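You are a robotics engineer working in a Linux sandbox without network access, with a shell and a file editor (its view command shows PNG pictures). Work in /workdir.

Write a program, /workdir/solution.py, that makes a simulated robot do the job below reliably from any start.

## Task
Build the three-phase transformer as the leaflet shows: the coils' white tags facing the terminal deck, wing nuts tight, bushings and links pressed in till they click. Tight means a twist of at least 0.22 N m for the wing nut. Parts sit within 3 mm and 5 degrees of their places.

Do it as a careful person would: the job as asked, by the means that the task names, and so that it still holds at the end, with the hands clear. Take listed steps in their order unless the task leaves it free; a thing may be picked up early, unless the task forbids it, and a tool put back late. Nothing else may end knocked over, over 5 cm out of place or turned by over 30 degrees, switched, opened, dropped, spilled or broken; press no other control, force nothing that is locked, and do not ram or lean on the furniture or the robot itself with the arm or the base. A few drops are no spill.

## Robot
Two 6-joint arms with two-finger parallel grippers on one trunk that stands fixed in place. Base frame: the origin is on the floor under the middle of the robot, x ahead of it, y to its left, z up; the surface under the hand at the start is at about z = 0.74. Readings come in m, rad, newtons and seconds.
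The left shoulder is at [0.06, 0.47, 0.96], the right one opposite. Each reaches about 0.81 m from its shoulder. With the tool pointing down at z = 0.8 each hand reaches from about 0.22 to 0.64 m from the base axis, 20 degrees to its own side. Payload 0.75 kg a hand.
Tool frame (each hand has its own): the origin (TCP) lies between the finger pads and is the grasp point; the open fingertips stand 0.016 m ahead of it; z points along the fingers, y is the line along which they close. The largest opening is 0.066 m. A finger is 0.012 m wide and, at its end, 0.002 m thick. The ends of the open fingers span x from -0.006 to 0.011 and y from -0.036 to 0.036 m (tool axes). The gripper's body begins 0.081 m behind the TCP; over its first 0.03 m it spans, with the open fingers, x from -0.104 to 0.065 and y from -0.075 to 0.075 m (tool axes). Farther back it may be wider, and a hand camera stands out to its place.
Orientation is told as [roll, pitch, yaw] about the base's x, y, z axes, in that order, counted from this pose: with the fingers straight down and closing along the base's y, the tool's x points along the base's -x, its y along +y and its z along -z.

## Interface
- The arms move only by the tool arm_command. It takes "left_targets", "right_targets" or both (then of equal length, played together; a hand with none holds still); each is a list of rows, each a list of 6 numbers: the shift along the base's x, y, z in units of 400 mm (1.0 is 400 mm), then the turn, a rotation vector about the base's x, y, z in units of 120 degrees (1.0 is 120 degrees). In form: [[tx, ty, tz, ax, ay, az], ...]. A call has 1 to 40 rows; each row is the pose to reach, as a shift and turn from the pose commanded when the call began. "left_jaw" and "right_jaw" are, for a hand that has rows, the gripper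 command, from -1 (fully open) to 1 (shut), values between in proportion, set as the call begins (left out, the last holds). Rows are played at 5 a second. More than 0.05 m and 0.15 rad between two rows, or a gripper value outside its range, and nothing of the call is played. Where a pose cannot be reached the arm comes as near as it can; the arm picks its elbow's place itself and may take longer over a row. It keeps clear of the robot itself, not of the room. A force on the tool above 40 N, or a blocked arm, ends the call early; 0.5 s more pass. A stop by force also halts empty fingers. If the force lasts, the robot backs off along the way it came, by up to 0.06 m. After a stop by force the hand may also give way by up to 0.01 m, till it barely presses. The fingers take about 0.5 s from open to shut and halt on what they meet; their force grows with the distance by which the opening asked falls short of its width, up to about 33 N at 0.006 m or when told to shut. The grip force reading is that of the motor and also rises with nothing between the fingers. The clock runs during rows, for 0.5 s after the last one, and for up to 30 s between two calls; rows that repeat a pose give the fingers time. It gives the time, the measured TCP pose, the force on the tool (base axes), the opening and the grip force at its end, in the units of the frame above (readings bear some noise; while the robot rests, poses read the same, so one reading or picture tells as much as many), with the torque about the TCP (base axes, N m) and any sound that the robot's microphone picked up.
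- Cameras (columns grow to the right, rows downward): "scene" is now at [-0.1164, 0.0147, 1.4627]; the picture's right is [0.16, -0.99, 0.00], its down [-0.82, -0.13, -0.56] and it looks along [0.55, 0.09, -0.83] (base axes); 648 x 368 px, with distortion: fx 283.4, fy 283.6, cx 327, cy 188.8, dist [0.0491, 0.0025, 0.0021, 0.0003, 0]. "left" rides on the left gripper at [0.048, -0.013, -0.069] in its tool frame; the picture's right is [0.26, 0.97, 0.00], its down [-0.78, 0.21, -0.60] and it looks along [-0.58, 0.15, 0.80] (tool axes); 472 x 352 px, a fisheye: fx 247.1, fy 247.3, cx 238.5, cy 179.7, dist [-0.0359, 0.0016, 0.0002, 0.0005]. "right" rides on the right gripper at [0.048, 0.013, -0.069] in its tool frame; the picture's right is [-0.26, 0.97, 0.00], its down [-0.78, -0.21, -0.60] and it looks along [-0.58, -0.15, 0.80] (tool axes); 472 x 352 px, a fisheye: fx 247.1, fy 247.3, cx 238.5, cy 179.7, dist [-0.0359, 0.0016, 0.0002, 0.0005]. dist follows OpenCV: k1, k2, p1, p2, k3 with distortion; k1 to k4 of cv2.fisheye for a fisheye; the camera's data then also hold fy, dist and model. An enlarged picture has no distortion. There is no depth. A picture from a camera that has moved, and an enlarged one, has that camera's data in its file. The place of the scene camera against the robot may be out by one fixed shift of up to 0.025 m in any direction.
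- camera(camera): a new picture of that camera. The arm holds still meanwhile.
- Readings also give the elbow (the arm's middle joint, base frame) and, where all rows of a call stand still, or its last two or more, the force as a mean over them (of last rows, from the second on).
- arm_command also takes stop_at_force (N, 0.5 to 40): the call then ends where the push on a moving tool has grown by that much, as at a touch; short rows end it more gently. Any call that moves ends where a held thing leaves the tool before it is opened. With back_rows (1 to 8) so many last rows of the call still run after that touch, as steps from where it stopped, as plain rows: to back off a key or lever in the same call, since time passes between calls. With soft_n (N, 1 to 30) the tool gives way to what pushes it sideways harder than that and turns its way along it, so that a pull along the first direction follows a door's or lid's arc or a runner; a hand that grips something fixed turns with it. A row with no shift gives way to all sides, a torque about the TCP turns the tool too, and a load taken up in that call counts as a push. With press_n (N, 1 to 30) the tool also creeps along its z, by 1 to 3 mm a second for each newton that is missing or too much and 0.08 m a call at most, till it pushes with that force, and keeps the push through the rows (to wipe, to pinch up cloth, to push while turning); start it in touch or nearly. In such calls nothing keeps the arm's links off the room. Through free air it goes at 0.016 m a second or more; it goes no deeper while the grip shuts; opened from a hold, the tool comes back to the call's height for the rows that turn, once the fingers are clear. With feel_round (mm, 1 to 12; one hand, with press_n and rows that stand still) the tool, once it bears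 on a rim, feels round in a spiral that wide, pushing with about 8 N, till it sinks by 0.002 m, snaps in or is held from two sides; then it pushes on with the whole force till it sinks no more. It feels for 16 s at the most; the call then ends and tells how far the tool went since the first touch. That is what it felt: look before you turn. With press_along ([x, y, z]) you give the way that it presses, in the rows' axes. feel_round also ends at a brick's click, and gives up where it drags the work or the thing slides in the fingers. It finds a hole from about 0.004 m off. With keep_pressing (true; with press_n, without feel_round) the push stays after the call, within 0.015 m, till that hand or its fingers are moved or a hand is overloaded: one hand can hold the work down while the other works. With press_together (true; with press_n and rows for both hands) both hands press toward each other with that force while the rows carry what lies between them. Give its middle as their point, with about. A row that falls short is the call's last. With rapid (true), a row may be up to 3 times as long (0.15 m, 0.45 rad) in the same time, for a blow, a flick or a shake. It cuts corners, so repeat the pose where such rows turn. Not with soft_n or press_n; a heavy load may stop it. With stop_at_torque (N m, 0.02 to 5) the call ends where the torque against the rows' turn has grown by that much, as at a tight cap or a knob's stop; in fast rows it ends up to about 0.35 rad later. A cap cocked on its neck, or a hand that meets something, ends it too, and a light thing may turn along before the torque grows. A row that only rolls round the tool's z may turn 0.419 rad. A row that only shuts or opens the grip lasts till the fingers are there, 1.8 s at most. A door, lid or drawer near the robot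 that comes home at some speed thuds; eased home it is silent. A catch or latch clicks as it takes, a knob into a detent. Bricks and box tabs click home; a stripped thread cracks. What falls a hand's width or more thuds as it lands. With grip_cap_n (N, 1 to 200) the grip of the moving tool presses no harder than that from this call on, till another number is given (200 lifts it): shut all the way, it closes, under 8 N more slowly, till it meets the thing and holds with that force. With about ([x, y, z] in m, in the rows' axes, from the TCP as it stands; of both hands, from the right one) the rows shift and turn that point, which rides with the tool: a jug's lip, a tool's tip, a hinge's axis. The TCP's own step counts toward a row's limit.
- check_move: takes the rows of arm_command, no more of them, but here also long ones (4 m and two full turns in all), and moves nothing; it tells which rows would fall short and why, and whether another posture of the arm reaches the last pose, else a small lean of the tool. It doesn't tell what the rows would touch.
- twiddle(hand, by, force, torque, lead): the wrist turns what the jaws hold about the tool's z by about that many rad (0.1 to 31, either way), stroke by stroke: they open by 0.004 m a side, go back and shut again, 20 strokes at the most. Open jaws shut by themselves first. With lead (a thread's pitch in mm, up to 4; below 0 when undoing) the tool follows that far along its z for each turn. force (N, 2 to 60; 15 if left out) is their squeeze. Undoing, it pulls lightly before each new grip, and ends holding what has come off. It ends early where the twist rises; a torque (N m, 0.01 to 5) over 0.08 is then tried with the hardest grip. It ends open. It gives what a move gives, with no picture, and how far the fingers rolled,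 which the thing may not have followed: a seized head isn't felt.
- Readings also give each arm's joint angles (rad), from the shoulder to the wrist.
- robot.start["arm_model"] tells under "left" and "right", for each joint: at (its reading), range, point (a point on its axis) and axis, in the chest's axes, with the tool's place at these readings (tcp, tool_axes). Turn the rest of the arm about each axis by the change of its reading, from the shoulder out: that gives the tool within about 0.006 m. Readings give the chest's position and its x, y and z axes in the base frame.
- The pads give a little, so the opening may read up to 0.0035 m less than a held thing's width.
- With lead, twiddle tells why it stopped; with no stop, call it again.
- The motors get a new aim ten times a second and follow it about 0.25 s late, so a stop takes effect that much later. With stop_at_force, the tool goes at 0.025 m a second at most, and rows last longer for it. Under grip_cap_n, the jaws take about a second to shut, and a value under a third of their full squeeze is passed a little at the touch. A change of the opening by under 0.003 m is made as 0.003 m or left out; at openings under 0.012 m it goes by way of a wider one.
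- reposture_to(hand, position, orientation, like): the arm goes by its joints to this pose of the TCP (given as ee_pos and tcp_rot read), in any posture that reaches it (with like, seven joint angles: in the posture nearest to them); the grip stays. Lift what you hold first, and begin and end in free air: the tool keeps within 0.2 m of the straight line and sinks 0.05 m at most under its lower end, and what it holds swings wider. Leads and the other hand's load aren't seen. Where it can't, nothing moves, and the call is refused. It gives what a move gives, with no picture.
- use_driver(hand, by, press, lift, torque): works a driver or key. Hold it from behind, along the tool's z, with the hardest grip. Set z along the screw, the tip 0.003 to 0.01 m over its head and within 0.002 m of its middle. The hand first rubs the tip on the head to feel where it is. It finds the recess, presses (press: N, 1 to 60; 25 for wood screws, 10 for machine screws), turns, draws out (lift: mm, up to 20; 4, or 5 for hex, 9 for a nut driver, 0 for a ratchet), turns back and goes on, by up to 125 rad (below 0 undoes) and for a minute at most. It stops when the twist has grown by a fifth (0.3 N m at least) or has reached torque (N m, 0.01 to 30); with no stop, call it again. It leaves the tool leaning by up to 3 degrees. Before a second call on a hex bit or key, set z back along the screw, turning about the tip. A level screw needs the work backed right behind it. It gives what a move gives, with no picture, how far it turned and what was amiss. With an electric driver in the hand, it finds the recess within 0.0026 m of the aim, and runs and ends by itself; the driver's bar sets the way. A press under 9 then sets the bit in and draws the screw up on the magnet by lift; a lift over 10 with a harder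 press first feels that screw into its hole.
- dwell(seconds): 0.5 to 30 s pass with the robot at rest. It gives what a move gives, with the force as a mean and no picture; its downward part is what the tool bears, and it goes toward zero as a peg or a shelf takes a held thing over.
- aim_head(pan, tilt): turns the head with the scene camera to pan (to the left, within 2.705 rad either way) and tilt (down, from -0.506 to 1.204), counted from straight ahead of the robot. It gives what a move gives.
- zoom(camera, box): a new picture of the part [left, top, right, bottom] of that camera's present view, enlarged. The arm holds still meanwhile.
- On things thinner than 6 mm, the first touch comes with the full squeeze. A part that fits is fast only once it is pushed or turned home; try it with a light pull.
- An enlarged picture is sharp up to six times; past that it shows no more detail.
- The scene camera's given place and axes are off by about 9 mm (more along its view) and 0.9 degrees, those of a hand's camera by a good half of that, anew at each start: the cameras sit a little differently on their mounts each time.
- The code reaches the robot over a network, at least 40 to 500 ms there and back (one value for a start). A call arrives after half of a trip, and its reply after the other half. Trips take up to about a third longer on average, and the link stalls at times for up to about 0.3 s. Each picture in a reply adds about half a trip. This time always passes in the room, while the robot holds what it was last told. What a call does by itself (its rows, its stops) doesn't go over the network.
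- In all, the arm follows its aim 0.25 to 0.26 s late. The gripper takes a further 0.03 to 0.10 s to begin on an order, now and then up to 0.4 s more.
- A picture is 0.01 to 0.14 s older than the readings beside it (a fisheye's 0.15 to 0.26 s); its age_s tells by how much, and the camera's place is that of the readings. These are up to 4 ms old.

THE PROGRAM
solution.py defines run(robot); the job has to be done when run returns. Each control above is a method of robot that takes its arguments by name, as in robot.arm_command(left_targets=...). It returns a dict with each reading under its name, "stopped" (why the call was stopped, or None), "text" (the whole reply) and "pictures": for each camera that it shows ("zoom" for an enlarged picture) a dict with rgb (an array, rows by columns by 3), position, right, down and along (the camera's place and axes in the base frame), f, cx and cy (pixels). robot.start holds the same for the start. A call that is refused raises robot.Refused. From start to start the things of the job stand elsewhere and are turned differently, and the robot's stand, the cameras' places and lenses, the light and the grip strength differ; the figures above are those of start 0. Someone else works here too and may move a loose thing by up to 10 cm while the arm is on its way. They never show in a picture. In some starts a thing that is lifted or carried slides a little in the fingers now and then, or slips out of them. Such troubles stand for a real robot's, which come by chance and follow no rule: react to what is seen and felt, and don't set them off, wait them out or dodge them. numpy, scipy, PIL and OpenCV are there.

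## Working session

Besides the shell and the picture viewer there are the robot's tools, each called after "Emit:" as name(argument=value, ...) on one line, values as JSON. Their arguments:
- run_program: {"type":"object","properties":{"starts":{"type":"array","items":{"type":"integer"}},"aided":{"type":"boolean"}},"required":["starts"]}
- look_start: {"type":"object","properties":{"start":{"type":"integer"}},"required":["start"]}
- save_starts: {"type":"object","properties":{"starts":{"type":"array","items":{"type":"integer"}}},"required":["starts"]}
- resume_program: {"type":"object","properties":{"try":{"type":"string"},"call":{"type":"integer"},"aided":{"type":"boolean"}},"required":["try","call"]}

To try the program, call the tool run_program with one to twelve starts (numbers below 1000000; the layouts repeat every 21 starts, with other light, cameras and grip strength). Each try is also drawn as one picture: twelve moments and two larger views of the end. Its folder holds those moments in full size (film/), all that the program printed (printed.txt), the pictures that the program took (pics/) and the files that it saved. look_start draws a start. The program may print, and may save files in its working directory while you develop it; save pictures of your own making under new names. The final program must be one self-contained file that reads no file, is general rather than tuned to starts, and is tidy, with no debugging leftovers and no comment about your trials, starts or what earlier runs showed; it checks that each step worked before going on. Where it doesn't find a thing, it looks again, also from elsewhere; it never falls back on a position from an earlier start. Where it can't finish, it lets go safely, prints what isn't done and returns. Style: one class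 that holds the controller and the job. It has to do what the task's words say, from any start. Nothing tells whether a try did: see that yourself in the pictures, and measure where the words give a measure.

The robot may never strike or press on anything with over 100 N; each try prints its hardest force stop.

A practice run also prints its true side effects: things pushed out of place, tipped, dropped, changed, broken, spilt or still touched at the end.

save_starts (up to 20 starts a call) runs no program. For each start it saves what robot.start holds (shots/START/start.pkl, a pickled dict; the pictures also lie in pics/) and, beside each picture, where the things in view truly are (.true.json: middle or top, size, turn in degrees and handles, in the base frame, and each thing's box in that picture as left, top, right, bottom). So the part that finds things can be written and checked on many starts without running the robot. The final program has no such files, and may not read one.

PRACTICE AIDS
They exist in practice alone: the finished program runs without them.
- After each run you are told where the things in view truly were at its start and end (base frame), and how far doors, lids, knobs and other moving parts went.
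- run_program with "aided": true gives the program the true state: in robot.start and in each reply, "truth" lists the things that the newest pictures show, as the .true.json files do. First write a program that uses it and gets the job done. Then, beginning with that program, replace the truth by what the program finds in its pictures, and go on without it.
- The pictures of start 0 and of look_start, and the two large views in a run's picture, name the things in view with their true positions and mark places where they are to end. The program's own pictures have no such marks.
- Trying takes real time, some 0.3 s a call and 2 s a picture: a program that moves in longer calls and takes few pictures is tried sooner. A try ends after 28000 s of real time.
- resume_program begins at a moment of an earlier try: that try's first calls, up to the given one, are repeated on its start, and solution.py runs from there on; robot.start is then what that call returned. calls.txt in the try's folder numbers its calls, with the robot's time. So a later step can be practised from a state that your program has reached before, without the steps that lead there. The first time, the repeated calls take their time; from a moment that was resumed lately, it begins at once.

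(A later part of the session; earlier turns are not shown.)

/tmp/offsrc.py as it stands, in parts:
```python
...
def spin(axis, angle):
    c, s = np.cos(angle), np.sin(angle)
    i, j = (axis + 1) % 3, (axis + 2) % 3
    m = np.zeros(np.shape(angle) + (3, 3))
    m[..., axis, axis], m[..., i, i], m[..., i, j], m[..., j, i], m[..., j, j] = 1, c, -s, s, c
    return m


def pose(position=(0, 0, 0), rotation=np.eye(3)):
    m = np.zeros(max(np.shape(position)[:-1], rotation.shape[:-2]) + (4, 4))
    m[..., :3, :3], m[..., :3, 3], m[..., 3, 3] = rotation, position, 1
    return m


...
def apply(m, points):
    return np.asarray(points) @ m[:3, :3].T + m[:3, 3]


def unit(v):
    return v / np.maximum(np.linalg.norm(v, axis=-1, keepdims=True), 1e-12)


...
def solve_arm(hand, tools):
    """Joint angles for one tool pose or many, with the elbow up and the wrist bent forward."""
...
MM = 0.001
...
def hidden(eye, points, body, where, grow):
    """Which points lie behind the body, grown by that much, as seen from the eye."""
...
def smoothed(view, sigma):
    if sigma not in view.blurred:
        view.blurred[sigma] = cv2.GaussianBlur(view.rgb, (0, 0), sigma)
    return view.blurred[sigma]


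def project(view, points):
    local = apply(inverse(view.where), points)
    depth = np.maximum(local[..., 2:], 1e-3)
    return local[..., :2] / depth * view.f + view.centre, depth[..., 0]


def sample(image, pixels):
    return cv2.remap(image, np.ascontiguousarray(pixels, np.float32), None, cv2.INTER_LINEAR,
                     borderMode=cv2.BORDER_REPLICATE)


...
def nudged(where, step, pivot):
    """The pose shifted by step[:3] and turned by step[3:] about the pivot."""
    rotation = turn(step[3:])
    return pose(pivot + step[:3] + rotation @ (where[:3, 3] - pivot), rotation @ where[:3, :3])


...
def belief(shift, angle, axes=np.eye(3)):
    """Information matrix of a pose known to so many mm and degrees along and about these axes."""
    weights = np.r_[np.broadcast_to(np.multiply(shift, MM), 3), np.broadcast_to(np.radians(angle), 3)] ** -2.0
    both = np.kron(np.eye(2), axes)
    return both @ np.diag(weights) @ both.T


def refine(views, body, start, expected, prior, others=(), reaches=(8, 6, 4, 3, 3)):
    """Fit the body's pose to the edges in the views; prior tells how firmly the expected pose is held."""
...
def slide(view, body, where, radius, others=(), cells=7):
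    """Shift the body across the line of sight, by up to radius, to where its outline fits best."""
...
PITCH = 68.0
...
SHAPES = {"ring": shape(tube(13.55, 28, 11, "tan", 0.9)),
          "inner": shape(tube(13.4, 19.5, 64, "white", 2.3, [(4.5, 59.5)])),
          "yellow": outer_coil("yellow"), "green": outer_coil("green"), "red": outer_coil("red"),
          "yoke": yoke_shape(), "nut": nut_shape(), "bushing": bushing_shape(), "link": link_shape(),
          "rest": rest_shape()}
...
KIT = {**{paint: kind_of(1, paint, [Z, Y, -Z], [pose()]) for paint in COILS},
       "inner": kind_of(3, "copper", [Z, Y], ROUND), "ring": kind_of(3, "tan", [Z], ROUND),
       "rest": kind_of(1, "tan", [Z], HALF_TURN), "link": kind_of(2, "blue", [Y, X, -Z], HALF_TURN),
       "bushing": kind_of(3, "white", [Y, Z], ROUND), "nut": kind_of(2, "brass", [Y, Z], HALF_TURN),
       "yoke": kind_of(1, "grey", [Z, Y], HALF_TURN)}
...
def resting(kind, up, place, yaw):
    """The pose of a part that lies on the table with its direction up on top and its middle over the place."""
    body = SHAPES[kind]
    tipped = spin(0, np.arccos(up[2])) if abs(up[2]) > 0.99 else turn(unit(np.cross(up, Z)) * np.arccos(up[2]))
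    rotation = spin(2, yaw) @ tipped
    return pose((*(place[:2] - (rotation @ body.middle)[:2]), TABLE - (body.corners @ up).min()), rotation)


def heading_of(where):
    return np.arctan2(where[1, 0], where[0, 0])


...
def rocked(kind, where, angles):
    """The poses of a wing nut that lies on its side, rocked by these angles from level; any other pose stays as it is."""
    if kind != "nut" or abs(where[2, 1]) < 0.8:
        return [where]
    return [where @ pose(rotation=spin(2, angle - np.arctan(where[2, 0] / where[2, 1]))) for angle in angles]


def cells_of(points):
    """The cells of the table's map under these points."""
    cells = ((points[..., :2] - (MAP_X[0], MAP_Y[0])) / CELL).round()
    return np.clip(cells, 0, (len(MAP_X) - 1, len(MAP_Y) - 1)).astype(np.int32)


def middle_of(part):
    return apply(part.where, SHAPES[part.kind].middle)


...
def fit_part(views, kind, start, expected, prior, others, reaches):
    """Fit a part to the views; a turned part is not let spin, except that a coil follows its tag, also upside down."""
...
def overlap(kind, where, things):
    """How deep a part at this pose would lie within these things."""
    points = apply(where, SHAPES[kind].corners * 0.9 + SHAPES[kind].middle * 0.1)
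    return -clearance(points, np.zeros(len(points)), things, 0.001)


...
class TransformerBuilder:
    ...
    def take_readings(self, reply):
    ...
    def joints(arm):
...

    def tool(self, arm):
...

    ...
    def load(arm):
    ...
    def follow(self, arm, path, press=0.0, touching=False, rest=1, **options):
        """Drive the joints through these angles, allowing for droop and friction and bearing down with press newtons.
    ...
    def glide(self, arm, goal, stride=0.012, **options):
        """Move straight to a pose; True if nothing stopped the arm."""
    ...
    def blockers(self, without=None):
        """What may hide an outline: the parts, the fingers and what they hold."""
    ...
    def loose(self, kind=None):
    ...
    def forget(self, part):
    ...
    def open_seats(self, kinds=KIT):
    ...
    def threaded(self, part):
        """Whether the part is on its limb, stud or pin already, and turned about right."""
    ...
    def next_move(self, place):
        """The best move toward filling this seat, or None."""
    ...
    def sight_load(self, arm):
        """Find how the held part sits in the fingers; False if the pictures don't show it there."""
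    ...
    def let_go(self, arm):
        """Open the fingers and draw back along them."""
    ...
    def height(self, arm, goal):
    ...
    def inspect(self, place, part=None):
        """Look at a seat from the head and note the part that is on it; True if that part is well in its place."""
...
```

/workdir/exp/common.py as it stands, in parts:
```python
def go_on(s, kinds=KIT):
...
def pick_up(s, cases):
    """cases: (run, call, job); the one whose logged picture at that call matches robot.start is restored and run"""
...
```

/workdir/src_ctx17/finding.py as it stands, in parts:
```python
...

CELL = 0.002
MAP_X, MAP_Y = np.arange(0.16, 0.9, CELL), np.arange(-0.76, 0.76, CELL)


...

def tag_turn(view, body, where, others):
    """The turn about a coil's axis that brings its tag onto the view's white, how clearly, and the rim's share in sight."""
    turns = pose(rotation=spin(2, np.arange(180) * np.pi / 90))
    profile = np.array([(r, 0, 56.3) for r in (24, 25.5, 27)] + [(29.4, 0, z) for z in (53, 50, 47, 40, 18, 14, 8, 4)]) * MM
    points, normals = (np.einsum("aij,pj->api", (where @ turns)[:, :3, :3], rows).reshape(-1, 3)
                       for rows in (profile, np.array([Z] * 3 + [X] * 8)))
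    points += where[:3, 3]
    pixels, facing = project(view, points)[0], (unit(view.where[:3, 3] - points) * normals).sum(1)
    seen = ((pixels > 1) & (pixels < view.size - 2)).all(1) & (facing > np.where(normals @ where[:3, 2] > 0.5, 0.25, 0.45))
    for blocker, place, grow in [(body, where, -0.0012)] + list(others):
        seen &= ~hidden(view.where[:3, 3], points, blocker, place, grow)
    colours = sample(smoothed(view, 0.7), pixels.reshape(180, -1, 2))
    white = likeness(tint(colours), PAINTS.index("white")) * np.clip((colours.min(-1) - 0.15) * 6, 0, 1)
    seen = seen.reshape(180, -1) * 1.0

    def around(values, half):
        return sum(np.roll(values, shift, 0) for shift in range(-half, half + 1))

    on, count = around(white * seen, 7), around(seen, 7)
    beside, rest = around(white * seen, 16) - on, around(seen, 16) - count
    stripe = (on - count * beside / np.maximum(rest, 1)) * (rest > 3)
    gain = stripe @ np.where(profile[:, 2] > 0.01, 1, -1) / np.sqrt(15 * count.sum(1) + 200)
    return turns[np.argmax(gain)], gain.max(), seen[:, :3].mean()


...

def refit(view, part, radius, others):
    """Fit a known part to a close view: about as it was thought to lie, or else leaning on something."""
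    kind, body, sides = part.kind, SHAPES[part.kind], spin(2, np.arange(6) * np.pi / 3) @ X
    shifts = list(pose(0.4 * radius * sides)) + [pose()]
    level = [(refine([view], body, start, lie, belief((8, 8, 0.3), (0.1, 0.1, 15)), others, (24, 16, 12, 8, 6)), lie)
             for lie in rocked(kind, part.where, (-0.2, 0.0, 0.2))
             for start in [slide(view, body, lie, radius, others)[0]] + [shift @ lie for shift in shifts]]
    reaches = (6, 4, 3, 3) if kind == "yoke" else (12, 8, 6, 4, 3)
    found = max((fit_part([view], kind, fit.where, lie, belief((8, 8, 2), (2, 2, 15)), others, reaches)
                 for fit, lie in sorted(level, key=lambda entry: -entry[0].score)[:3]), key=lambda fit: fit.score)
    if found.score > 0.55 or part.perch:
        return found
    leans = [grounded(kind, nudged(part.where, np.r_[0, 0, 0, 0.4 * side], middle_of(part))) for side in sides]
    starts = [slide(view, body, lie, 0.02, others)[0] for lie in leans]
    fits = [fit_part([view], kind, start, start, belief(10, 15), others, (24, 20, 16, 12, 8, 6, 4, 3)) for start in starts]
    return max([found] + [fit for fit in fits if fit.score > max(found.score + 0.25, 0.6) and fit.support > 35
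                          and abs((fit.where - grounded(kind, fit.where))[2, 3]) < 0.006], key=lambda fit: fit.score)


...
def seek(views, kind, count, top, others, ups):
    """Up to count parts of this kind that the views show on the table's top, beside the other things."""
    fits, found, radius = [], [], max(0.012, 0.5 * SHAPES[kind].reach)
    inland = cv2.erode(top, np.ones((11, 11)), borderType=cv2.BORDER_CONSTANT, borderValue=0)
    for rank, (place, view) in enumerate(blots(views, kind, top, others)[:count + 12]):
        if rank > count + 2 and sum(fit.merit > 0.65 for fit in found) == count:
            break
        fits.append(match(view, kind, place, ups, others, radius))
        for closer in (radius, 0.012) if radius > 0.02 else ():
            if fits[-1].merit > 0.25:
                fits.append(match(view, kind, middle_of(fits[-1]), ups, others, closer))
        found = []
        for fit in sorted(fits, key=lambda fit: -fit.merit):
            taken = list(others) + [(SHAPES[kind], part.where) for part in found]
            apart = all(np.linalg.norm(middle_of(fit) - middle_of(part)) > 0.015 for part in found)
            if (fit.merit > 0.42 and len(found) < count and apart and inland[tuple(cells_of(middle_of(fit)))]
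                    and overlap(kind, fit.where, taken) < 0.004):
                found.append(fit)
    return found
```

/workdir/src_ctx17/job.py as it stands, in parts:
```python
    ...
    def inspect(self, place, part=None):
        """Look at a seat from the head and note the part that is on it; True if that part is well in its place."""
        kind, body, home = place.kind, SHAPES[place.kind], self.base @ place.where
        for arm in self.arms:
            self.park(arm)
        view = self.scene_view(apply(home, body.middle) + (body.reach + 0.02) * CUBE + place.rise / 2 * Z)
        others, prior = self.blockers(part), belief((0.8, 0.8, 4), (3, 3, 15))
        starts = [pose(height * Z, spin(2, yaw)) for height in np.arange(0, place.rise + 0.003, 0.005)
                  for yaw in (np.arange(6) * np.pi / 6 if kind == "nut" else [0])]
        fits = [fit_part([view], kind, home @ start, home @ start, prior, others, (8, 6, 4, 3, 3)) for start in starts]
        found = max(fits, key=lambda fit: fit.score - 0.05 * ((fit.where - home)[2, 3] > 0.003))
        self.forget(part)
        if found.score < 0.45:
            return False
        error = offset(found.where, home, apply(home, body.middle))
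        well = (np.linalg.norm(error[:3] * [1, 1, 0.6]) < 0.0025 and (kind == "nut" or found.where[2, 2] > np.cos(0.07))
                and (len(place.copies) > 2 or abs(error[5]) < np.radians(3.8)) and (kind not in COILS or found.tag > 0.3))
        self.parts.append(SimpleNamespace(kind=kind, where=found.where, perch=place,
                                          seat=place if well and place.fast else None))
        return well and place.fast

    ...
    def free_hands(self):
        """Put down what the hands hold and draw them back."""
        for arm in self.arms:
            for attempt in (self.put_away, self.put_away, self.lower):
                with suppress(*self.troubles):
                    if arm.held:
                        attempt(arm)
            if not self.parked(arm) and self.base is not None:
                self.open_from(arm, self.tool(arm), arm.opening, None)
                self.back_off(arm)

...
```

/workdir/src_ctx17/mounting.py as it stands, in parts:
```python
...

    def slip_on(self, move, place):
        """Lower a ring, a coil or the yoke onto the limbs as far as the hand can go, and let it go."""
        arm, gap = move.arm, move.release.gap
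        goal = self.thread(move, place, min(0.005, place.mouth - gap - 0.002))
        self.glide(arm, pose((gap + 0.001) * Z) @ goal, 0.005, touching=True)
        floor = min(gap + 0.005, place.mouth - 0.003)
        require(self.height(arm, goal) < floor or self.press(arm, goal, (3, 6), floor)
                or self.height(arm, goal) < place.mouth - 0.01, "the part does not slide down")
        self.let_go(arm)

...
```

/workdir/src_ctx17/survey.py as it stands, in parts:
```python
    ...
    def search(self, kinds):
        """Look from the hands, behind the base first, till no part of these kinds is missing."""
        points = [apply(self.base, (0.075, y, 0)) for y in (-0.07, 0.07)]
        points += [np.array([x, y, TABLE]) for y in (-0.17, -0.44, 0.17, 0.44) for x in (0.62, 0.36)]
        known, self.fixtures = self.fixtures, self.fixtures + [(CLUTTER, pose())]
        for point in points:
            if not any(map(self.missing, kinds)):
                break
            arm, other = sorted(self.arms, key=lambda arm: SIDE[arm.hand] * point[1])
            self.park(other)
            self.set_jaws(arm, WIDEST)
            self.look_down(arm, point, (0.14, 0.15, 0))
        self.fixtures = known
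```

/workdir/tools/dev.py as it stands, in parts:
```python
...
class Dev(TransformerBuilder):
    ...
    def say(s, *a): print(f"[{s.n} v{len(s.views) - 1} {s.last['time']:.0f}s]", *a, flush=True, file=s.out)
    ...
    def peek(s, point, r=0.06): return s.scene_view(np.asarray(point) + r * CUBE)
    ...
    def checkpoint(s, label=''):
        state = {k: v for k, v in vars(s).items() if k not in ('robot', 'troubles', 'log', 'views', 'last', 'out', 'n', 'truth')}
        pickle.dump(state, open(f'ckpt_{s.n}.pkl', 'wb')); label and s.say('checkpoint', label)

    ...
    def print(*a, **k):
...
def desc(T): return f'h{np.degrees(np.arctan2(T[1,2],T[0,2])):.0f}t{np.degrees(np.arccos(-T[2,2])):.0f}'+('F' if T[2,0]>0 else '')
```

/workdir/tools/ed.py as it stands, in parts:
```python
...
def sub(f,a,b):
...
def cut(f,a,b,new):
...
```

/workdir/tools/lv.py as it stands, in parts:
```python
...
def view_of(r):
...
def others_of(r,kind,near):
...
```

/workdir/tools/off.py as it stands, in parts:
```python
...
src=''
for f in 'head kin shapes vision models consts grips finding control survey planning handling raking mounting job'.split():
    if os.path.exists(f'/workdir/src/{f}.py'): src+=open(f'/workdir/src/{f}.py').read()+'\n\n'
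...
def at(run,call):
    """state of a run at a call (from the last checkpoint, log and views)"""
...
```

```bash
cd /workdir/tools && cat ed.py | head -20; cat > e_.py <<'EOF'
from ed import *
# --- finding
sub('finding','''def tag_turn(view, body, where, others):''','''def in_sight(view, points, normals, least, others):
    """The pixels of these points on a surface, and which of them face the view by that much and are not hidden."""
    eye, (pixels, depth) = view.where[:3, 3], project(view, points)
    seen = ((pixels > 1) & (pixels < view.size - 2)).all(1) & (depth > 0.015) & ((unit(eye - points) * normals).sum(1) > least)
    for blocker in others:
        seen &= ~hidden(eye, points, *blocker)
    return pixels, seen


def hole_marks(view, yoke, others):
    """The contrast on the upper face of a lying yoke, for each place in sight where it may have a hole."""
    face, marks = pose(middle_of(yoke) + 0.011 * Z, spin(2, heading_of(yoke.where))), []
    for end in (-PITCH, PITCH):
        patch = np.array(list(product(end + np.arange(-5, 6), np.arange(-5, 6), [0]))) * MM
        pixels, seen = in_sight(view, apply(face, patch), Z, 0.3, [(body, where, 0.003) for body, where, _ in others])
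        if seen.mean() > 0.8:
            light = sample(smoothed(view, 0.7), pixels[None, seen]).mean(-1)
            marks.append(np.ptp(light) / (light.max() + 0.05))
    return marks


def tag_turn(view, body, where, others):''')
cut('finding','''    points += where[:3, 3]
    pixels, facing''','''    colours = sample(smoothed(view, 0.7), pixels.reshape(180''','''    pixels, seen = in_sight(view, points + where[:3, 3], normals, np.where(normals @ where[:3, 2] > 0.5, 0.25, 0.45),
                            [(body, where, -0.0012), *others])
''')
cut('finding','def refit(view, part, radius, others):','    leans = [grounded','''def fit_near(view, kind, lies, radius, others):
    """The best fit to a close view of a part that is shifted by up to radius from one of these poses."""
    body, shifts = SHAPES[kind], [*pose(0.4 * radius * SIDES), pose()]
    level = [(refine([view], body, start, lie, belief((8, 8, 0.3), (0.1, 0.1, 15)), others, (24, 16, 12, 8, 6)), lie)
             for lie in lies for start in [slide(view, body, lie, radius, others)[0]] + [shift @ lie for shift in shifts]]
    reaches = (6, 4, 3, 3) if kind == "yoke" else (12, 8, 6, 4, 3)
    return max((fit_part([view], kind, fit.where, lie, belief((8, 8, 2), (2, 2, 15)), others, reaches)
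                for fit, lie in sorted(level, key=lambda entry: -entry[0].score)[:3]), key=lambda fit: fit.score)


def refit(view, part, radius, others):
    """Fit a known part to a close view: about as it was thought to lie, rolled over or leaning on something."""
    kind, body = part.kind, SHAPES[part.kind]
    if kind == "yoke" and not part.perch:
        upright, rolled = (fit_near(view, kind, [resting(kind, up, middle_of(part), heading_of(part.where))], radius, others)
                           for up in KIT[kind].ups)
        marks = [mark for fit in (upright, rolled) if fit.score > 0.5 for mark in hole_marks(view, fit, others)]
        if marks:
            return upright if max(marks) > 0.35 else rolled
    found = fit_near(view, kind, rocked(kind, part.where, (-0.2, 0.0, 0.2)), radius, others)
    if found.score > 0.55 or part.perch:
        return found
''')
sub('finding','middle_of(part))) for side in sides]','middle_of(part))) for side in SIDES]')
sub('finding','''MAP_X, MAP_Y = np''','''SIDES = spin(2, np.arange(6) * np.pi / 3) @ X
MAP_X, MAP_Y = np''')
sub('finding','''            if (fit.merit > 0.42 and len(found) < count and apart and inland[tuple(cells_of(middle_of(fit)))]
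                    and overlap(kind, fit.where, taken) < 0.004):''','''            on_table = inland[tuple(cells_of(middle_of(fit) + NEAR_EDGE * X))]
            if fit.merit > 0.42 and len(found) < count and apart and on_table and overlap(kind, fit.where, taken) < 0.004:''')
sub('finding','CELL = 0.002\n','CELL = 0.002\nNEAR_EDGE = 0.04  # The strip of the table that the robot\'s platform hides from the head.\n')
sub('survey','for x in (0.62, 0.36)]','for x in (0.61, 0.33)]')
# --- yoke on one stud
sub('mounting','''    def slip_on(self, move, place):''','''    def wiggle(self, arm, goal):
        """Swing a yoke that has caught only one stud about that stud, under a light push, till it finds the other."""
        self.follow(arm, [self.joints(arm)], touching=True)
        self.sight_load(arm)
        start, top = pose(self.height(arm, goal) * Z) @ goal, self.height(arm, goal)
        pivot = min(apply(self.tool(arm) @ arm.grip, np.outer((-PITCH, PITCH), X) * MM), key=lambda hole: hole[2])
        angles = (0.0, 0.03, -0.03, 0.06, -0.06, 0.09, -0.09)
        for first, last in zip(angles, angles[1:]):
            tools = [nudged(start, np.r_[0, 0, 0, angle * Z], pivot) for angle in np.linspace(first, last, 9)]
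            stopped = self.follow(arm, list(solve_arm(arm.hand, np.array(tools))), press=4, touching=True)
            if stopped or self.height(arm, goal) < top - 0.004:
                break

    def slip_on(self, move, place):''')
sub('mounting','''        self.glide(arm, pose((gap + 0.001) * Z) @ goal, 0.005, touching=True)
        floor = min(gap + 0.005, place.mouth - 0.003)
''','''        low, floor = pose((gap + 0.001) * Z) @ goal, min(gap + 0.005, place.mouth - 0.003)
        self.glide(arm, low, 0.005, touching=True)
        if place.kind == "yoke" and self.height(arm, goal) > floor + 0.005:
            self.wiggle(arm, goal)
            self.glide(arm, low, 0.005, touching=True)
''')
sub('job','''        fits = [fit_part([view], kind, home @ start''','''        starts += [nudged(pose(0.015 * Z), np.r_[0, 0, 0, 0, 0.115 * end, yaw], end * PITCH * MM * X)
                   for end, yaw in product((-1, 1), np.linspace(-0.08, 0.08, 5)) if kind == "yoke"]
        fits = [fit_part([view], kind, home @ start''')
sub('job','''        """Put down what the hands hold and draw them back."""
        for arm in self.arms:
''','''        """Put down what the hands hold, or leave it on the seat where it sticks, and draw them back."""
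        for arm in self.arms:
            if arm.held and arm.held.perch:
                self.follow(arm, [self.joints(arm)], touching=True)
                self.let_go(arm)
''')
EOF
python e_.py && cat > s9.py <<'EOF'
from lv import *
for run,idx in (('039_start109',(136,138,144)),('039_start113',(146,147,151,153,154,168,170)),('039_start116',(215,217,218,226,227))):
    V=pickle.load(open(f'/workdir/runs/{run}/views.pkl','rb'))
    for i in idx:
        r=V[i]; v=view_of(r); me,others=others_of(r,'yoke',r['fits'][0][1]); t=time.process_time()
        f=refit(v,SimpleNamespace(kind='yoke',where=me['where'],perch=None),0.025,others)
        print(run,i,'was',me['where'][2,:3].round(2),'now %.2f'%f.score,(middle_of(f)*1000).round(),f.where[2,:3].round(2),'%.1fs'%(time.process_time()-t))
V=pickle.load(open('/workdir/runs/039_start116/views.pkl','rb')); r=V[235]; v=view_of(r)
s=at('039_start116',663); s.arms[0].held=None; s.scene_view=lambda *a:v; s.park=lambda a:True; s.take_readings([e['reply'] for e in pickle.load(open('/workdir/runs/039_start116/log.pkl','rb'))[:701] if 'left_ee_pos' in e['reply']][-1])
s.forget(s.loose('yoke')[0]); place=s.open_seats()[0]; print(s.inspect(place)); p=s.loose('yoke')[0]; print(middle_of(p),np.degrees(heading_of(p.where)),p.where[2,:3],s.threaded(p), refine([v],SHAPES['yoke'],p.where,p.where,belief(1,1),s.blockers(p),(3,)).score)
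m=s.next_move(place); print(m and (m.arm.hand,m.cost,desc(m.take),desc(m.put),m.release.gap))
EOF
python s9.py 2>&1 | cut -c1-200; cat s7.py | head -30
```

```text
def path(f): return '/workdir/'+(f if '/' in f else 'src/'+f+('' if f.endswith('.py') else '.py'))
def sub(f,a,b):
    f=path(f); s=open(f).read(); assert s.count(a)==1,(f,a,s.count(a)); open(f,'w').write(s.replace(a,b))
def cut(f,a,b,new):
    f=path(f); s=open(f).read(); i=s.index(a); j=s.index(b,i) if b else len(s); open(f,'w').write(s[:i]+new+s[j:])
039_start109 136 was [-0. -0.  1.] now 0.73 [ 669. -248.  752.] [-0.01  0.    1.  ] 0.5s
039_start109 138 was [-0.01 -0.    1.  ] now 0.73 [ 613. -255.  753.] [-0.  1.  0.] 0.5s
039_start109 144 was [-0.03  0.08  1.  ] now 0.99 [ 613. -256.  753.] [-0.01  1.    0.  ] 0.4s
039_start113 146 was [-0.01  0.    1.  ] now 0.80 [ 605. -299.  754.] [-0.02  1.    0.  ] 0.5s
039_start113 147 was [-0.02  0.09  1.  ] now 0.96 [ 607. -300.  754.] [-0.01  1.    0.  ] 0.4s
039_start113 151 was [-0.  1. -0.] now 0.76 [ 605. -301.  754.] [-0.01  1.   -0.  ] 0.5s
039_start113 153 was [-0.  1. -0.] now 0.76 [ 563. -303.  752.] [-0.01  0.    1.  ] 0.5s
039_start113 154 was [-0.  1.  0.] now 0.87 [ 562. -303.  752.] [ 0.01 -0.    1.  ] 0.4s
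039_start113 168 was [0. 1. 0.] now 0.72 [ 565. -300.  748.] [ 0.02 -0.14  0.99] 0.4s
039_start113 170 was [0.   1.   0.04] now 0.52 [ 562. -311.  751.] [ 0.01 -0.01  1.  ] 0.4s
039_start116 215 was [0. 0. 1.] now 0.28 [ 342. -280.  751.] [0. 0. 1.] 0.9s
039_start116 217 was [-0.04 -0.15  0.99] now 0.61 [ 335. -351.  750.] [-0.   -0.01  1.  ] 0.4s
039_start116 218 was [-0.01 -0.12  0.99] now 0.58 [ 335. -352.  751.] [-0. -0.  1.] 0.4s
039_start116 226 was [-0.  0.  1.] now 0.41 [306.   1. 750.] [-0.  0.  1.] 0.9s
039_start116 227 was [-0.  0.  1.] now 0.45 [302.   6. 750.] [-0.   -0.01  1.  ] 0.9s
False
[0.577 0.03  0.885] 94.33679517968339 [-0.13   0.049  0.99 ] True 0.825123071159854
('left', np.float64(5.043150355620761), 'h-88t63F', 'h-89t55F', 0.0)
from lv import *
for d in sys.argv[1:]:
    d=f'/workdir/runs/{d}/'; V=pickle.load(open(d+'views.pkl','rb'))
    i=next(i for i in range(len(V)-7) if all(v['camera']=='scene' for v in V[i:i+8]) and (i+8==len(V) or V[i+8]['camera']!='scene')); views=[view_of(r) for r in V[i:i+8]]
    n=min(int(f.split('_')[-1][:-4]) for f in glob.glob(d+'ckpt_*')); s=at(d.split('/')[-2],n); old=s.parts; s.parts=[]; s.top=table_top(views); s.phantoms=[]
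    _seek=seek; log=[]
    def seek2(*a):
        r=_seek(*a); log.extend((f.kind,round(f.merit,2)) for f in r); return r
    s.gather.__func__.__globals__['seek']=seek2; s.gather(views); s.gather.__func__.__globals__['seek']=_seek
    far=[(p.kind,(middle_of(p)*1000).round()) for p in s.parts if min([np.linalg.norm(middle_of(p)-middle_of(o)) for o in old if o.kind==p.kind]+[1])>0.008]
    print(d.split('/')[-2],'missing',[k for k in KIT if s.missing(k)],'new',far,'weak',[e for e in log if e[1]<0.66],flush=True)
```

```bash
cd /workdir/tools && python s7.py 039_start111 039_start109 038_start95 2>&1 | cut -c1-300; cd /workdir; cat > exp/e13.py <<'EOF'
def experiment(s):
    import json; P = json.load(open('/workdir/exp/param.json'))
    def job():
        plain = s.sight_seat
        def skewed(arm, place):
            b = plain(arm, place); return nudged(b, np.r_[0, 0, 0, 0, 0, P['yaw']], apply(b, (0, P['end'] * 0.068, 0)))
        s.sight_seat = skewed
        wig = s.wiggle
        def wiggle(arm, goal):
            s.say('  WIGGLE'); s.ref = goal; s.sight_seat = plain
            if P.get('skip'):
                s.wiggle = wig; raise RuntimeError('dev: no wiggle')
            wig(arm, goal); s.peek(s.tool(arm)[:3, 3], 0.1)
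        s.wiggle = wiggle
        go_on(s, ['yoke'])
    pick_up(s, [('039_start116', 663, job)])
EOF
echo '{"yaw":0.03,"end":1}' > exp/param.json; ./build.sh exp/e13.py; grep -n "^663\|^ *663" runs/039_start116/calls.txt | cut -c1-150
```

```text
039_start111 missing [] new [('ring', array([231., 289., 745.]))] weak [('ring', np.float64(0.6)), ('rest', np.float64(0.57)), ('rest', np.float64(0.57))]
039_start109 missing [] new [] weak [('green', np.float64(0.65)), ('ring', np.float64(0.63)), ('ring', np.float64(0.63)), ('ring', np.float64(0.6)), ('rest', np.float64(0.57)), ('link', np.float64(0.65)), ('rest', np.float64(0.52))]
038_start95 missing [] new [('yoke', array([ 319., -287.,  751.]))] weak [('rest', np.float64(0.5)), ('nut', np.float64(0.51)), ('rest', np.float64(0.5)), ('nut', np.float64(0.51))]
663:663 1777.3 s zoom
```

Emit:
resume_program(try="039_start116", call=663)

```text
start 116: the program crashed; ended at 1777 s after 0 calls; force stops 0; side effects: none; picture: runs/040_start116/film.png
truly, at the start (base frame, m): end ring middle [0.54, 0.207, 0.745], turned -93.0 degrees; inner coil middle [0.351, 0.1, 0.772], turned 173.0 degrees; yellow outer coil middle [0.632, 0.21, 0.768], turned -176.0 degrees; end ring middle [0.701, 0.351, 0.745], turned -131.0 degrees; inner coil middle [0.341, -0.014, 0.772], turned -80.0 degrees; green outer coil middle [0.588, 0.409, 0.768], turned 89.0 degrees; end ring middle [0.273, 0.185, 0.745], turned -171.0 degrees; inner coil middle [0.418, 0.49, 0.772], turned 98.0 degrees; red outer coil middle [0.465, 0.336, 0.768], turned -51.0 degrees; top yoke middle [0.314, -0.293, 0.75], turned -97.0 degrees; plug-in bushing middle [0.55, -0.239, 0.753], turned 126.0 degrees; plug-in bushing middle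 [0.48, -0.177, 0.753], turned 80.0 degrees; plug-in bushing middle [0.491, -0.436, 0.753], turned 176.0 degrees; wing nut middle [0.621, 0.037, 0.748], turned 56.0 degrees; star link middle [0.419, 0.049, 0.747], turned 114.0 degrees; wing nut middle [0.389, -0.262, 0.748], turned -93.0 degrees
truly, at the end (base frame, m): end ring middle [0.57, 0.02, 0.779], turned -3.0 degrees; inner coil middle [0.57, 0.088, 0.817], turned 35.0 degrees; yellow outer coil middle [0.571, 0.089, 0.813], turned -89.0 degrees; end ring middle [0.57, 0.089, 0.779], turned 125.0 degrees; inner coil middle [0.57, -0.048, 0.817], turned 171.0 degrees; green outer coil middle [0.57, 0.021, 0.813], turned -90.0 degrees; end ring middle [0.569, -0.048, 0.779], turned -171.0 degrees; inner coil middle [0.57, 0.02, 0.817], turned -120.0 degrees; red outer coil middle [0.57, -0.047, 0.813], turned -89.0 degrees; top yoke middle [0.299, -0.004, 0.75], turned 90.0 degrees; plug-in bushing middle [0.48, -0.177, 0.753], turned 80.0 degrees; plug-in bushing middle [0.327, 0.511, 0.753], turned -31.0 degrees; wing nut middle [0.618, 0.184, 0.748], turned 133.0 degrees; star link middle [0.419, 0.049, 0.747], turned 114.0 degrees; wing nut middle [0.389, -0.262, 0.748], turned -93.0 degrees; star link middle [0.402, -0.116, 0.747], turned 49.0 degrees
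Traceback (most recent call last):
  File "solution.py", line 2701, in run
    experiment(job)
    ~~~~~~~~~~^^^^^
  File "solution.py", line 2741, in experiment
    pick_up(s, [('039_start116', 663, job)])
    ~~~~~~~^^^^^^^^^^^^^^^^^^^^^^^^^^^^^^^^^
  File "solution.py", line 2723, in pick_up
    _, run, call, job = min(best, key=lambda b: b[0]); s.restore(f'{run}/ckpt_{call}.pkl'); s.say('RESUMED', run, call); job()
                                                                                                                         ~~~^^
  File "solution.py", line 2740, in job
    go_on(s, ['yoke'])
    ~~~~~^^^^^^^^^^^^^
  File "solution.py", line 2712, in go_on
    for place in s.open_seats(kinds): s.fill(place)
                                      ~~~~~~^^^^^^^
  File "solution.py", line 2665, in fill
    super().fill(place)
    ~~~~~~~~~~~~^^^^^^^
  File "solution.py", line 2485, in fill
    if not self.carry_out(move, place):
           ~~~~~~~~~~~~~~^^^^^^^^^^^^^
  File "solution.py", line 2616, in carry_out
    s.checkpoint()
    ~~~~~~~~~~~~^^
  File "solution.py", line 2682, in checkpoint
    pickle.dump(state, open(f'ckpt_{s.n}.pkl', 'wb')); label and s.say('checkpoint', label)
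    ~~~~~~~~~~~^^^^^^^^^^^^^^^^^^^^^^^^^^^^^^^^^^^^^^
AttributeError: Can't get local object 'experiment.<locals>.job.<locals>.skewed'
```

```bash
cd /workdir && sed -i "s/if k not in ('robot', 'troubles', 'log', 'views', 'last', 'out', 'n', 'truth')}/if k not in ('robot', 'troubles', 'log', 'views', 'last', 'out', 'n', 'truth') and not callable(v)}/" tools/dev.py && ./build.sh exp/e13.py
```

```text
(no output)
```

Emit:
resume_program(try="039_start116", call=663)

```text
start 116: the program ran to its end; ended at 1829 s after 26 calls; force stops 0; side effects: none; picture: runs/041_start116/film.png
truly, at the start (base frame, m): end ring middle [0.54, 0.207, 0.745], turned -93.0 degrees; inner coil middle [0.351, 0.1, 0.772], turned 173.0 degrees; yellow outer coil middle [0.632, 0.21, 0.768], turned -176.0 degrees; end ring middle [0.701, 0.351, 0.745], turned -131.0 degrees; inner coil middle [0.341, -0.014, 0.772], turned -80.0 degrees; green outer coil middle [0.588, 0.409, 0.768], turned 89.0 degrees; end ring middle [0.273, 0.185, 0.745], turned -171.0 degrees; inner coil middle [0.418, 0.49, 0.772], turned 98.0 degrees; red outer coil middle [0.465, 0.336, 0.768], turned -51.0 degrees; top yoke middle [0.314, -0.293, 0.75], turned -97.0 degrees; plug-in bushing middle [0.55, -0.239, 0.753], turned 126.0 degrees; plug-in bushing middle [0.48, -0.177, 0.753], turned 80.0 degrees; plug-in bushing middle [0.491, -0.436, 0.753], turned 176.0 degrees; wing nut middle [0.621, 0.037, 0.748], turned 56.0 degrees; star link middle [0.419, 0.049, 0.747], turned 114.0 degrees; wing nut middle [0.389, -0.262, 0.748], turned -93.0 degrees
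truly, at the end (base frame, m): end ring middle [0.57, 0.02, 0.779], turned -3.0 degrees; inner coil middle [0.57, 0.088, 0.817], turned 35.0 degrees; yellow outer coil middle [0.571, 0.089, 0.813], turned -89.0 degrees; end ring middle [0.57, 0.089, 0.779], turned 125.0 degrees; inner coil middle [0.57, -0.048, 0.817], turned 171.0 degrees; green outer coil middle [0.57, 0.021, 0.813], turned -90.0 degrees; end ring middle [0.569, -0.048, 0.779], turned -171.0 degrees; inner coil middle [0.57, 0.02, 0.817], turned -120.0 degrees; red outer coil middle [0.57, -0.047, 0.813], turned -89.0 degrees; top yoke middle [0.569, 0.021, 0.862], turned 90.0 degrees; plug-in bushing middle [0.55, -0.239, 0.753], turned 126.0 degrees; plug-in bushing middle [0.48, -0.177, 0.753], turned 80.0 degrees; plug-in bushing middle [0.327, 0.511, 0.753], turned -31.0 degrees; wing nut middle [0.618, 0.184, 0.748], turned 133.0 degrees; star link middle [0.419, 0.049, 0.747], turned 114.0 degrees; wing nut middle [0.389, -0.262, 0.748], turned -93.0 degrees
```

```bash
cd /workdir && cut -c1-130 runs/041_start116/say.txt | tail -22; echo '{"yaw":-0.035,"end":1}' > exp/param.json
```

```text
[0 v-1 1777s] RESUMED 039_start116 663
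[0 v-1 1777s] MOVE yoke left seat d0 L0 4.4 [299.   1. 751.] h-90t55 h-89t55 [572.  29. 852.] w24 a0 M11.1/12.2
[5 v0 1797s]    part yoke 0.41/253 [ 6.7 -0.2 -0. ] [-0.2 -0.4 -0.2]
[6 v0 1800s]      glide True err [-0.3  2.  -0.6] [-1.  7.  0.] F [-3.  2.  1.] w 39.9
[7 v1 1800s]    part yoke 0.25/207 [-5.6  0.8  1.3] [-0.   0.5 -2.5]
[8 v1 1803s]      glide True err [-0.4 -0.5 -0.2] [ 3. -4. -1.] F [-3.  2.  3.] w 39.9
[9 v1 1804s]      shut w 23.7 g 31.8 T [ 0.23  0.1  -0.07]
[10 v1 1806s]      glide True err [-1.4 -2.4  3.1] [-15.  -1.  -7.] F [  3.  -3. -10.] w 23.7
[12 v3 1806s]    load True 0.64 6 [ 1.9  1.5 -1. ] [-0.4  0.5 -0.4]
[15 v5 1812s]    load True 0.58 6 [-2.6  0.2  1.3] [-0.6 -0.  -0.7]
[16 v5 1813s]      glide True err [-1.7  0.1 -2.3] [ 6.  7. -3.] F [-8.  4. -5.] w 23.7
[18 v7 1813s]    load True 0.6 6 [0.1 0.2 0. ] [ 0.1  0.  -0.3]
[19 v8 1813s]    seat 0.66/96 [-1.7  0.5 -1. ] [ 0.   0.  -0.3]
[20 v8 1816s]      glide True err [-0.3 -0.4 -5.9] [2. 9. 1.] F [ 3. -2. -4.] w 23.7
[21 v8 1817s]      glide True err [-0.3 -0.3 -1.3] [3. 2. 3.] F [ 2. -2. -5.] w 23.7
[22 v8 1819s]      glide True err [-0.4 -0.2 -0.9] [ 8.  5. -2.] F [-5.  3. -4.] w 23.7
[24 v8 1822s]      glide True err [0.2 0.1 3.2] [-0. -1. -4.] F [ 8. -4. -1.] w 37.8
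[26 v9 1828s] INSPECT yoke True 0.75 [-0.1  0.5 -0.6] [-0.1 -0.1 -0.1] []
[26 v9 1828s] real 49
```

Emit:
resume_program(try="039_start116", call=663)

```text
start 116: the program ran to its end; ended at 1873 s after 65 calls; force stops 0; side effects: none; picture: runs/042_start116/film.png
truly, at the start (base frame, m): end ring middle [0.54, 0.207, 0.745], turned -93.0 degrees; inner coil middle [0.351, 0.1, 0.772], turned 173.0 degrees; yellow outer coil middle [0.632, 0.21, 0.768], turned -176.0 degrees; end ring middle [0.701, 0.351, 0.745], turned -131.0 degrees; inner coil middle [0.341, -0.014, 0.772], turned -80.0 degrees; green outer coil middle [0.588, 0.409, 0.768], turned 89.0 degrees; end ring middle [0.273, 0.185, 0.745], turned -171.0 degrees; inner coil middle [0.418, 0.49, 0.772], turned 98.0 degrees; red outer coil middle [0.465, 0.336, 0.768], turned -51.0 degrees; top yoke middle [0.314, -0.293, 0.75], turned -97.0 degrees; plug-in bushing middle [0.55, -0.239, 0.753], turned 126.0 degrees; plug-in bushing middle [0.48, -0.177, 0.753], turned 80.0 degrees; plug-in bushing middle [0.491, -0.436, 0.753], turned 176.0 degrees; wing nut middle [0.621, 0.037, 0.748], turned 56.0 degrees; star link middle [0.419, 0.049, 0.747], turned 114.0 degrees; wing nut middle [0.389, -0.262, 0.748], turned -93.0 degrees
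truly, at the end (base frame, m): end ring middle [0.57, 0.02, 0.779], turned -3.0 degrees; inner coil middle [0.57, 0.088, 0.817], turned 35.0 degrees; yellow outer coil middle [0.571, 0.089, 0.813], turned -89.0 degrees; end ring middle [0.57, 0.089, 0.779], turned 125.0 degrees; inner coil middle [0.57, -0.048, 0.817], turned 171.0 degrees; green outer coil middle [0.57, 0.021, 0.813], turned -90.0 degrees; end ring middle [0.569, -0.048, 0.779], turned -171.0 degrees; inner coil middle [0.57, 0.02, 0.817], turned -120.0 degrees; red outer coil middle [0.57, -0.047, 0.813], turned -89.0 degrees; top yoke middle [0.571, 0.02, 0.862], turned 90.0 degrees; plug-in bushing middle [0.55, -0.239, 0.753], turned 126.0 degrees; plug-in bushing middle [0.48, -0.177, 0.753], turned 80.0 degrees; plug-in bushing middle [0.327, 0.511, 0.753], turned -31.0 degrees; wing nut middle [0.618, 0.184, 0.748], turned 133.0 degrees; star link middle [0.419, 0.049, 0.747], turned 114.0 degrees; wing nut middle [0.389, -0.262, 0.748], turned -93.0 degrees
yoke: the part does not sit right
```

```bash
cd /workdir && cut -c1-130 runs/042_start116/say.txt | tail -n +13 | head -60
```

```text
[19 v8 1813s]    seat 0.66/79 [-1.3 -0.3 -1.5] [ 0.   0.1 -0.4]
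[20 v8 1815s]      glide True err [ 0.1 -1.6  3.2] [-2. -9.  6.] F [-8.  4. -6.] w 23.7
[21 v8 1816s]      glide True err [-1.1 -0.   0.5] [-0. 10. -4.] F [-9.  4. -6.] w 23.7
[22 v8 1817s]      glide True err [ 0.4  0.3 -2.1] [-4.  2. -2.] F [ 3. -1. -2.] w 23.7
[23 v8 1819s]      glide True err [ 0.9 -0.1  7.3] [-8.  4.  2.] F [-1.  3.  4.] w 23.7
[23 v8 1819s]     press from 30.8
[24 v8 1820s]        push 3 [ 0.9  0.8 27.5] [-4.  9.  7.] F [-3.  2. -1.] w 23.7
[25 v8 1821s]        push 6 [ 0.7  1.3 24.4] [-5. 10.  8.] F [ 6. -2.  6.] w 23.7
[27 v8 1823s]     press True to 24.4
[28 v8 1825s]      glide True err [ 2.   0.6 23. ] [-29.  15.  12.] F [-15.  14.  14.] w 23.7
[28 v8 1825s]   WIGGLE
[31 v10 1826s]    load True 0.67 6 [-0.5 -0.2 -0.1] [-1.5 -4.1  0.7]
[34 v11 1831s]      glide True err [3.2 0.3 9.3] [-6. 22. 28.] F [-10.   6.   2.] w 23.7
[34 v11 1831s]     press from 10.3
[35 v11 1832s]        push 3 [ 3.3  0.4 10.1] [-6. 23. 27.] F [ 5. -4. -0.] w 23.7
[36 v11 1834s]        push 6 [ 3.4  0.3 10. ] [-10.  23.  27.] F [ 9. -6.  3.] w 23.7
[38 v11 1836s]     press False to 8.6
[40 v11 1839s]      glide True err [ 0.2  1.1 -0.1] [3. 2. 3.] F [ 9. -3. -2.] w 41.8
[42 v12 1845s] INSPECT yoke False 0.78 [0.3 0.4 6.5] [-3.1  0.7  0.8] []
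[42 v12 1845s] TROUBLE yoke: the part does not sit right
[43 v13 1845s] INSPECT yoke False 0.78 [0.4 0.5 6.3] [-3.   0.8  0.9] []
[51 v21 1845s] SURVEY missing []
[51 v21 1845s] MOVE yoke left seat d0 L0 5.0 [572.  29. 869.] h-89t58F h-89t55F [572.  29. 852.] w24 a0 M14.7/12.2
[54 v22 1856s]    part yoke 0.77/185 [-0.6  1.9 -1. ] [-1.6  0.8 -1.3]
[55 v22 1858s]      glide True err [0.4 0.9 0.5] [-4.  2.  9.] F [-6.  3.  1.] w 41.8
[56 v23 1858s]    part yoke 0.74/173 [-0.4  0.3 -0.4] [-0.4 -0.2  0.1]
[57 v23 1860s]      glide True err [-0.3 -0.   0.6] [-0.  2. -3.] F [-5.  4.  2.] w 41.8
[58 v23 1861s]      shut w 23.7 g 31.7 T [-0.02  0.04 -0.01]
[60 v25 1861s]    load True 0.6 6 [ 2.  -0.4  0.9] [ 0.3 -0.6  0.9]
[61 v25 1863s]      glide True err [-0.  -0.4 -1.6] [ 6.  0. -9.] F [-18.  13.  -2.] w 23.7
[63 v25 1866s]      glide True err [-0.1 -0.5 -1.6] [-0. -1. -3.] F [ 9. -5. -2.] w 38.6
[65 v26 1873s] INSPECT yoke True 0.76 [ 0.1 -0.4  0.4] [-0.1  0.1 -0.2] []
[65 v26 1873s] real 91
```

```bash
cd /workdir/tools && cat > e_.py <<'EOF'
from ed import *
cut('mounting','    def wiggle(self','    def slip_on','''    def wiggle(self, arm, goal):
        """Swing a yoke that has caught only one stud about that stud till it finds the other; returns the new goal."""
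        self.follow(arm, [self.joints(arm)], touching=True)
        self.sight_load(arm)
        height, angles = self.height(arm, goal), (0.0, 0.03, -0.03, 0.06, -0.06, 0.09, -0.09)
        pivot = min(apply(self.tool(arm) @ arm.grip, np.outer((-PITCH, PITCH), X) * MM), key=lambda hole: hole[2])
        for first, last in zip(angles, angles[1:]):
            tools = [nudged(goal, np.r_[height * Z, angle * Z], pivot) for angle in np.linspace(first, last, 9)]
            stopped = self.follow(arm, list(solve_arm(arm.hand, np.array(tools))), press=4, touching=True)
            if stopped or self.height(arm, goal) < height - 0.004:
                return pose(-self.height(arm, goal) * Z) @ self.tool(arm)
        return goal

''')
sub('mounting','''        low, floor = pose((gap + 0.001) * Z) @ goal, min(gap + 0.005, place.mouth - 0.003)
        self.glide(arm, low, 0.005, touching=True)
        if place.kind == "yoke" and self.height(arm, goal) > floor + 0.005:
            self.wiggle(arm, goal)
            self.glide(arm, low, 0.005, touching=True)
''','''        short, floor = pose((gap + 0.001) * Z), min(gap + 0.005, place.mouth - 0.003)
        self.glide(arm, short @ goal, 0.005, touching=True)
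        if place.kind == "yoke" and self.height(arm, goal) > floor + 0.005:
            goal = self.wiggle(arm, goal)
            self.glide(arm, short @ goal, 0.005, touching=True)
''')
sub('exp/e13.py','wig(arm, goal); s.peek(s.tool(arm)[:3, 3], 0.1)','return wig(arm, goal)')
EOF
python e_.py; cd ..; echo '{"yaw":-0.035,"end":1,"skip":1}' > exp/param.json; ./build.sh exp/e13.py
```

```text
(no output)
```

Emit:
resume_program(try="039_start116", call=663)

```text
start 116: the program ran to its end; ended at 1975 s after 78 calls; force stops 0; side effects: none; picture: runs/043_start116/film.png
truly, at the start (base frame, m): end ring middle [0.54, 0.207, 0.745], turned -93.0 degrees; inner coil middle [0.351, 0.1, 0.772], turned 173.0 degrees; yellow outer coil middle [0.632, 0.21, 0.768], turned -176.0 degrees; end ring middle [0.701, 0.351, 0.745], turned -131.0 degrees; inner coil middle [0.341, -0.014, 0.772], turned -80.0 degrees; green outer coil middle [0.588, 0.409, 0.768], turned 89.0 degrees; end ring middle [0.273, 0.185, 0.745], turned -171.0 degrees; inner coil middle [0.418, 0.49, 0.772], turned 98.0 degrees; red outer coil middle [0.465, 0.336, 0.768], turned -51.0 degrees; top yoke middle [0.314, -0.293, 0.75], turned -97.0 degrees; plug-in bushing middle [0.55, -0.239, 0.753], turned 126.0 degrees; plug-in bushing middle [0.48, -0.177, 0.753], turned 80.0 degrees; plug-in bushing middle [0.491, -0.436, 0.753], turned 176.0 degrees; wing nut middle [0.621, 0.037, 0.748], turned 56.0 degrees; star link middle [0.419, 0.049, 0.747], turned 114.0 degrees; wing nut middle [0.389, -0.262, 0.748], turned -93.0 degrees
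truly, at the end (base frame, m): end ring middle [0.57, 0.02, 0.779], turned -3.0 degrees; inner coil middle [0.57, 0.088, 0.817], turned 35.0 degrees; yellow outer coil middle [0.571, 0.089, 0.813], turned -89.0 degrees; end ring middle [0.57, 0.089, 0.779], turned 125.0 degrees; inner coil middle [0.57, -0.048, 0.817], turned 171.0 degrees; green outer coil middle [0.57, 0.021, 0.813], turned -90.0 degrees; end ring middle [0.569, -0.048, 0.779], turned -171.0 degrees; inner coil middle [0.57, 0.02, 0.817], turned -120.0 degrees; red outer coil middle [0.57, -0.047, 0.813], turned -89.0 degrees; top yoke middle [0.57, 0.019, 0.862], turned 90.0 degrees; plug-in bushing middle [0.55, -0.239, 0.753], turned 126.0 degrees; plug-in bushing middle [0.48, -0.177, 0.753], turned 80.0 degrees; plug-in bushing middle [0.327, 0.511, 0.753], turned -31.0 degrees; wing nut middle [0.618, 0.184, 0.748], turned 133.0 degrees; star link middle [0.419, 0.049, 0.747], turned 114.0 degrees; wing nut middle [0.389, -0.262, 0.748], turned -93.0 degrees
yoke: the part is not where it was thought to be
yoke: the hand did not rise
```

```bash
cd /workdir && cut -c1-130 runs/043_start116/say.txt | tail -n +16 | head -70
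```

```text
[31 v14 1911s]      glide True err [ 0.3  0.4 -1. ] [-1. -4. -1.] F [-2.  2.  1.] w 39.9
[32 v14 1912s]      shut w 23.7 g 31.5 T [0.11 0.   0.12]
[33 v14 1914s]      glide True err [-4.3 -2.5  2.1] [-11.   8. -15.] F [  2.  -2. -10.] w 23.7
[35 v16 1914s]    load True 0.7 6 [ 0.   0.2 -5.7] [ 1.3  0.  -2. ]
[38 v18 1920s]    load True 0.69 6 [-1.5  0.7  1.7] [0.1 0.  0. ]
[39 v18 1922s]      glide True err [-1.6 -0.6 -1.7] [ 5.  1. -1.] F [-8.  4. -5.] w 23.7
[41 v20 1922s]    load True 0.71 6 [-0.1  0.3  0.3] [-0.2  0.1 -0.3]
[42 v21 1922s]    seat 0.67/78 [-1.4 -0.  -1.2] [ 0.1  0.3 -0.4]
[43 v21 1924s]      glide True err [-2.1 -0.4 -1.6] [-1. 12.  1.] F [-7.  3. -4.] w 23.7
[44 v21 1925s]      glide True err [ 0.5 -0.4 -1.1] [ 3. -2. -4.] F [-7.  3. -5.] w 23.7
[45 v21 1926s]      glide True err [0.8 0.7 1.4] [-9.  5.  3.] F [ 4. -2.  1.] w 23.7
[46 v21 1928s]      glide True err [ 1.4 -0.  23. ] [-33.   6.   5.] F [-8.  9. 12.] w 23.7
[46 v21 1928s]   WIGGLE
[47 v21 1930s]      glide True err [ -1.    0.7 -18.4] [ 29.  12. -11.] F [-11.   4. -14.] w 23.7
[48 v21 1931s]      glide True err [ -0.5  -0.3 -17.5] [28. 14. -8.] F [-14.   7. -23.] w 23.7
[49 v21 1933s]      glide True err [  0.2  -0.1 -16.8] [20. 14. -1.] F [-12.   6. -28.] w 23.7
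[49 v21 1933s] TROUBLE yoke: the hand did not rise
[52 v21 1937s]      glide True err [ 7.8 -6.2 51.7] [-71. -29.  26.] F [10. -5.  0.] w 41.8
[54 v21 1941s]      glide True err [ 0.1  0.5 -0.2] [-3.  2.  1.] F [ 9. -4.  0.] w 57.8
[56 v22 1946s] INSPECT yoke False 0.81 [ 0.9  2.2 20.6] [-4.5  2.   0.5] []
[64 v30 1946s] SURVEY missing []
[64 v30 1946s] MOVE yoke left seat d0 L0 5.0 [572.  29. 883.] h-90t59F h-89t55F [572.  29. 852.] w24 a0 M14.7/12.2
[67 v31 1956s]    part yoke 0.75/190 [-2.8  2.3 -0.3] [-2.6 -0.9 -2.3]
[68 v31 1958s]      glide True err [ 2.   2.5 -1.1] [-5.  1.  1.] F [-8.  3.  1.] w 39.7
[69 v32 1958s]    part yoke 0.63/227 [-0.4 -0.3  1.2] [-0.2  0.9 -0.4]
[70 v32 1960s]      glide True err [ 0.4 -0.4 -0.7] [-1. -6. -6.] F [-7.  3.  1.] w 39.7
[71 v32 1962s]      shut w 23.7 g 31.6 T [-0.11  0.07 -0.1 ]
[73 v34 1962s]    load True 0.62 6 [ 1.4 -0.3  0.4] [ 0.6 -0.3 -0.1]
[74 v34 1964s]      glide True err [ 0.2 -0.9  1.5] [ 0. -1.  0.] F [-5.  6.  0.] w 23.7
[76 v34 1968s]      glide True err [ 0.6 -0.5 -0.1] [-1. -1. -1.] F [ 9. -4. -2.] w 40.7
[78 v35 1974s] INSPECT yoke True 0.76 [ 0.1 -0.5  0.1] [-0.1  0.1  0. ] []
[78 v35 1974s] real 249
```

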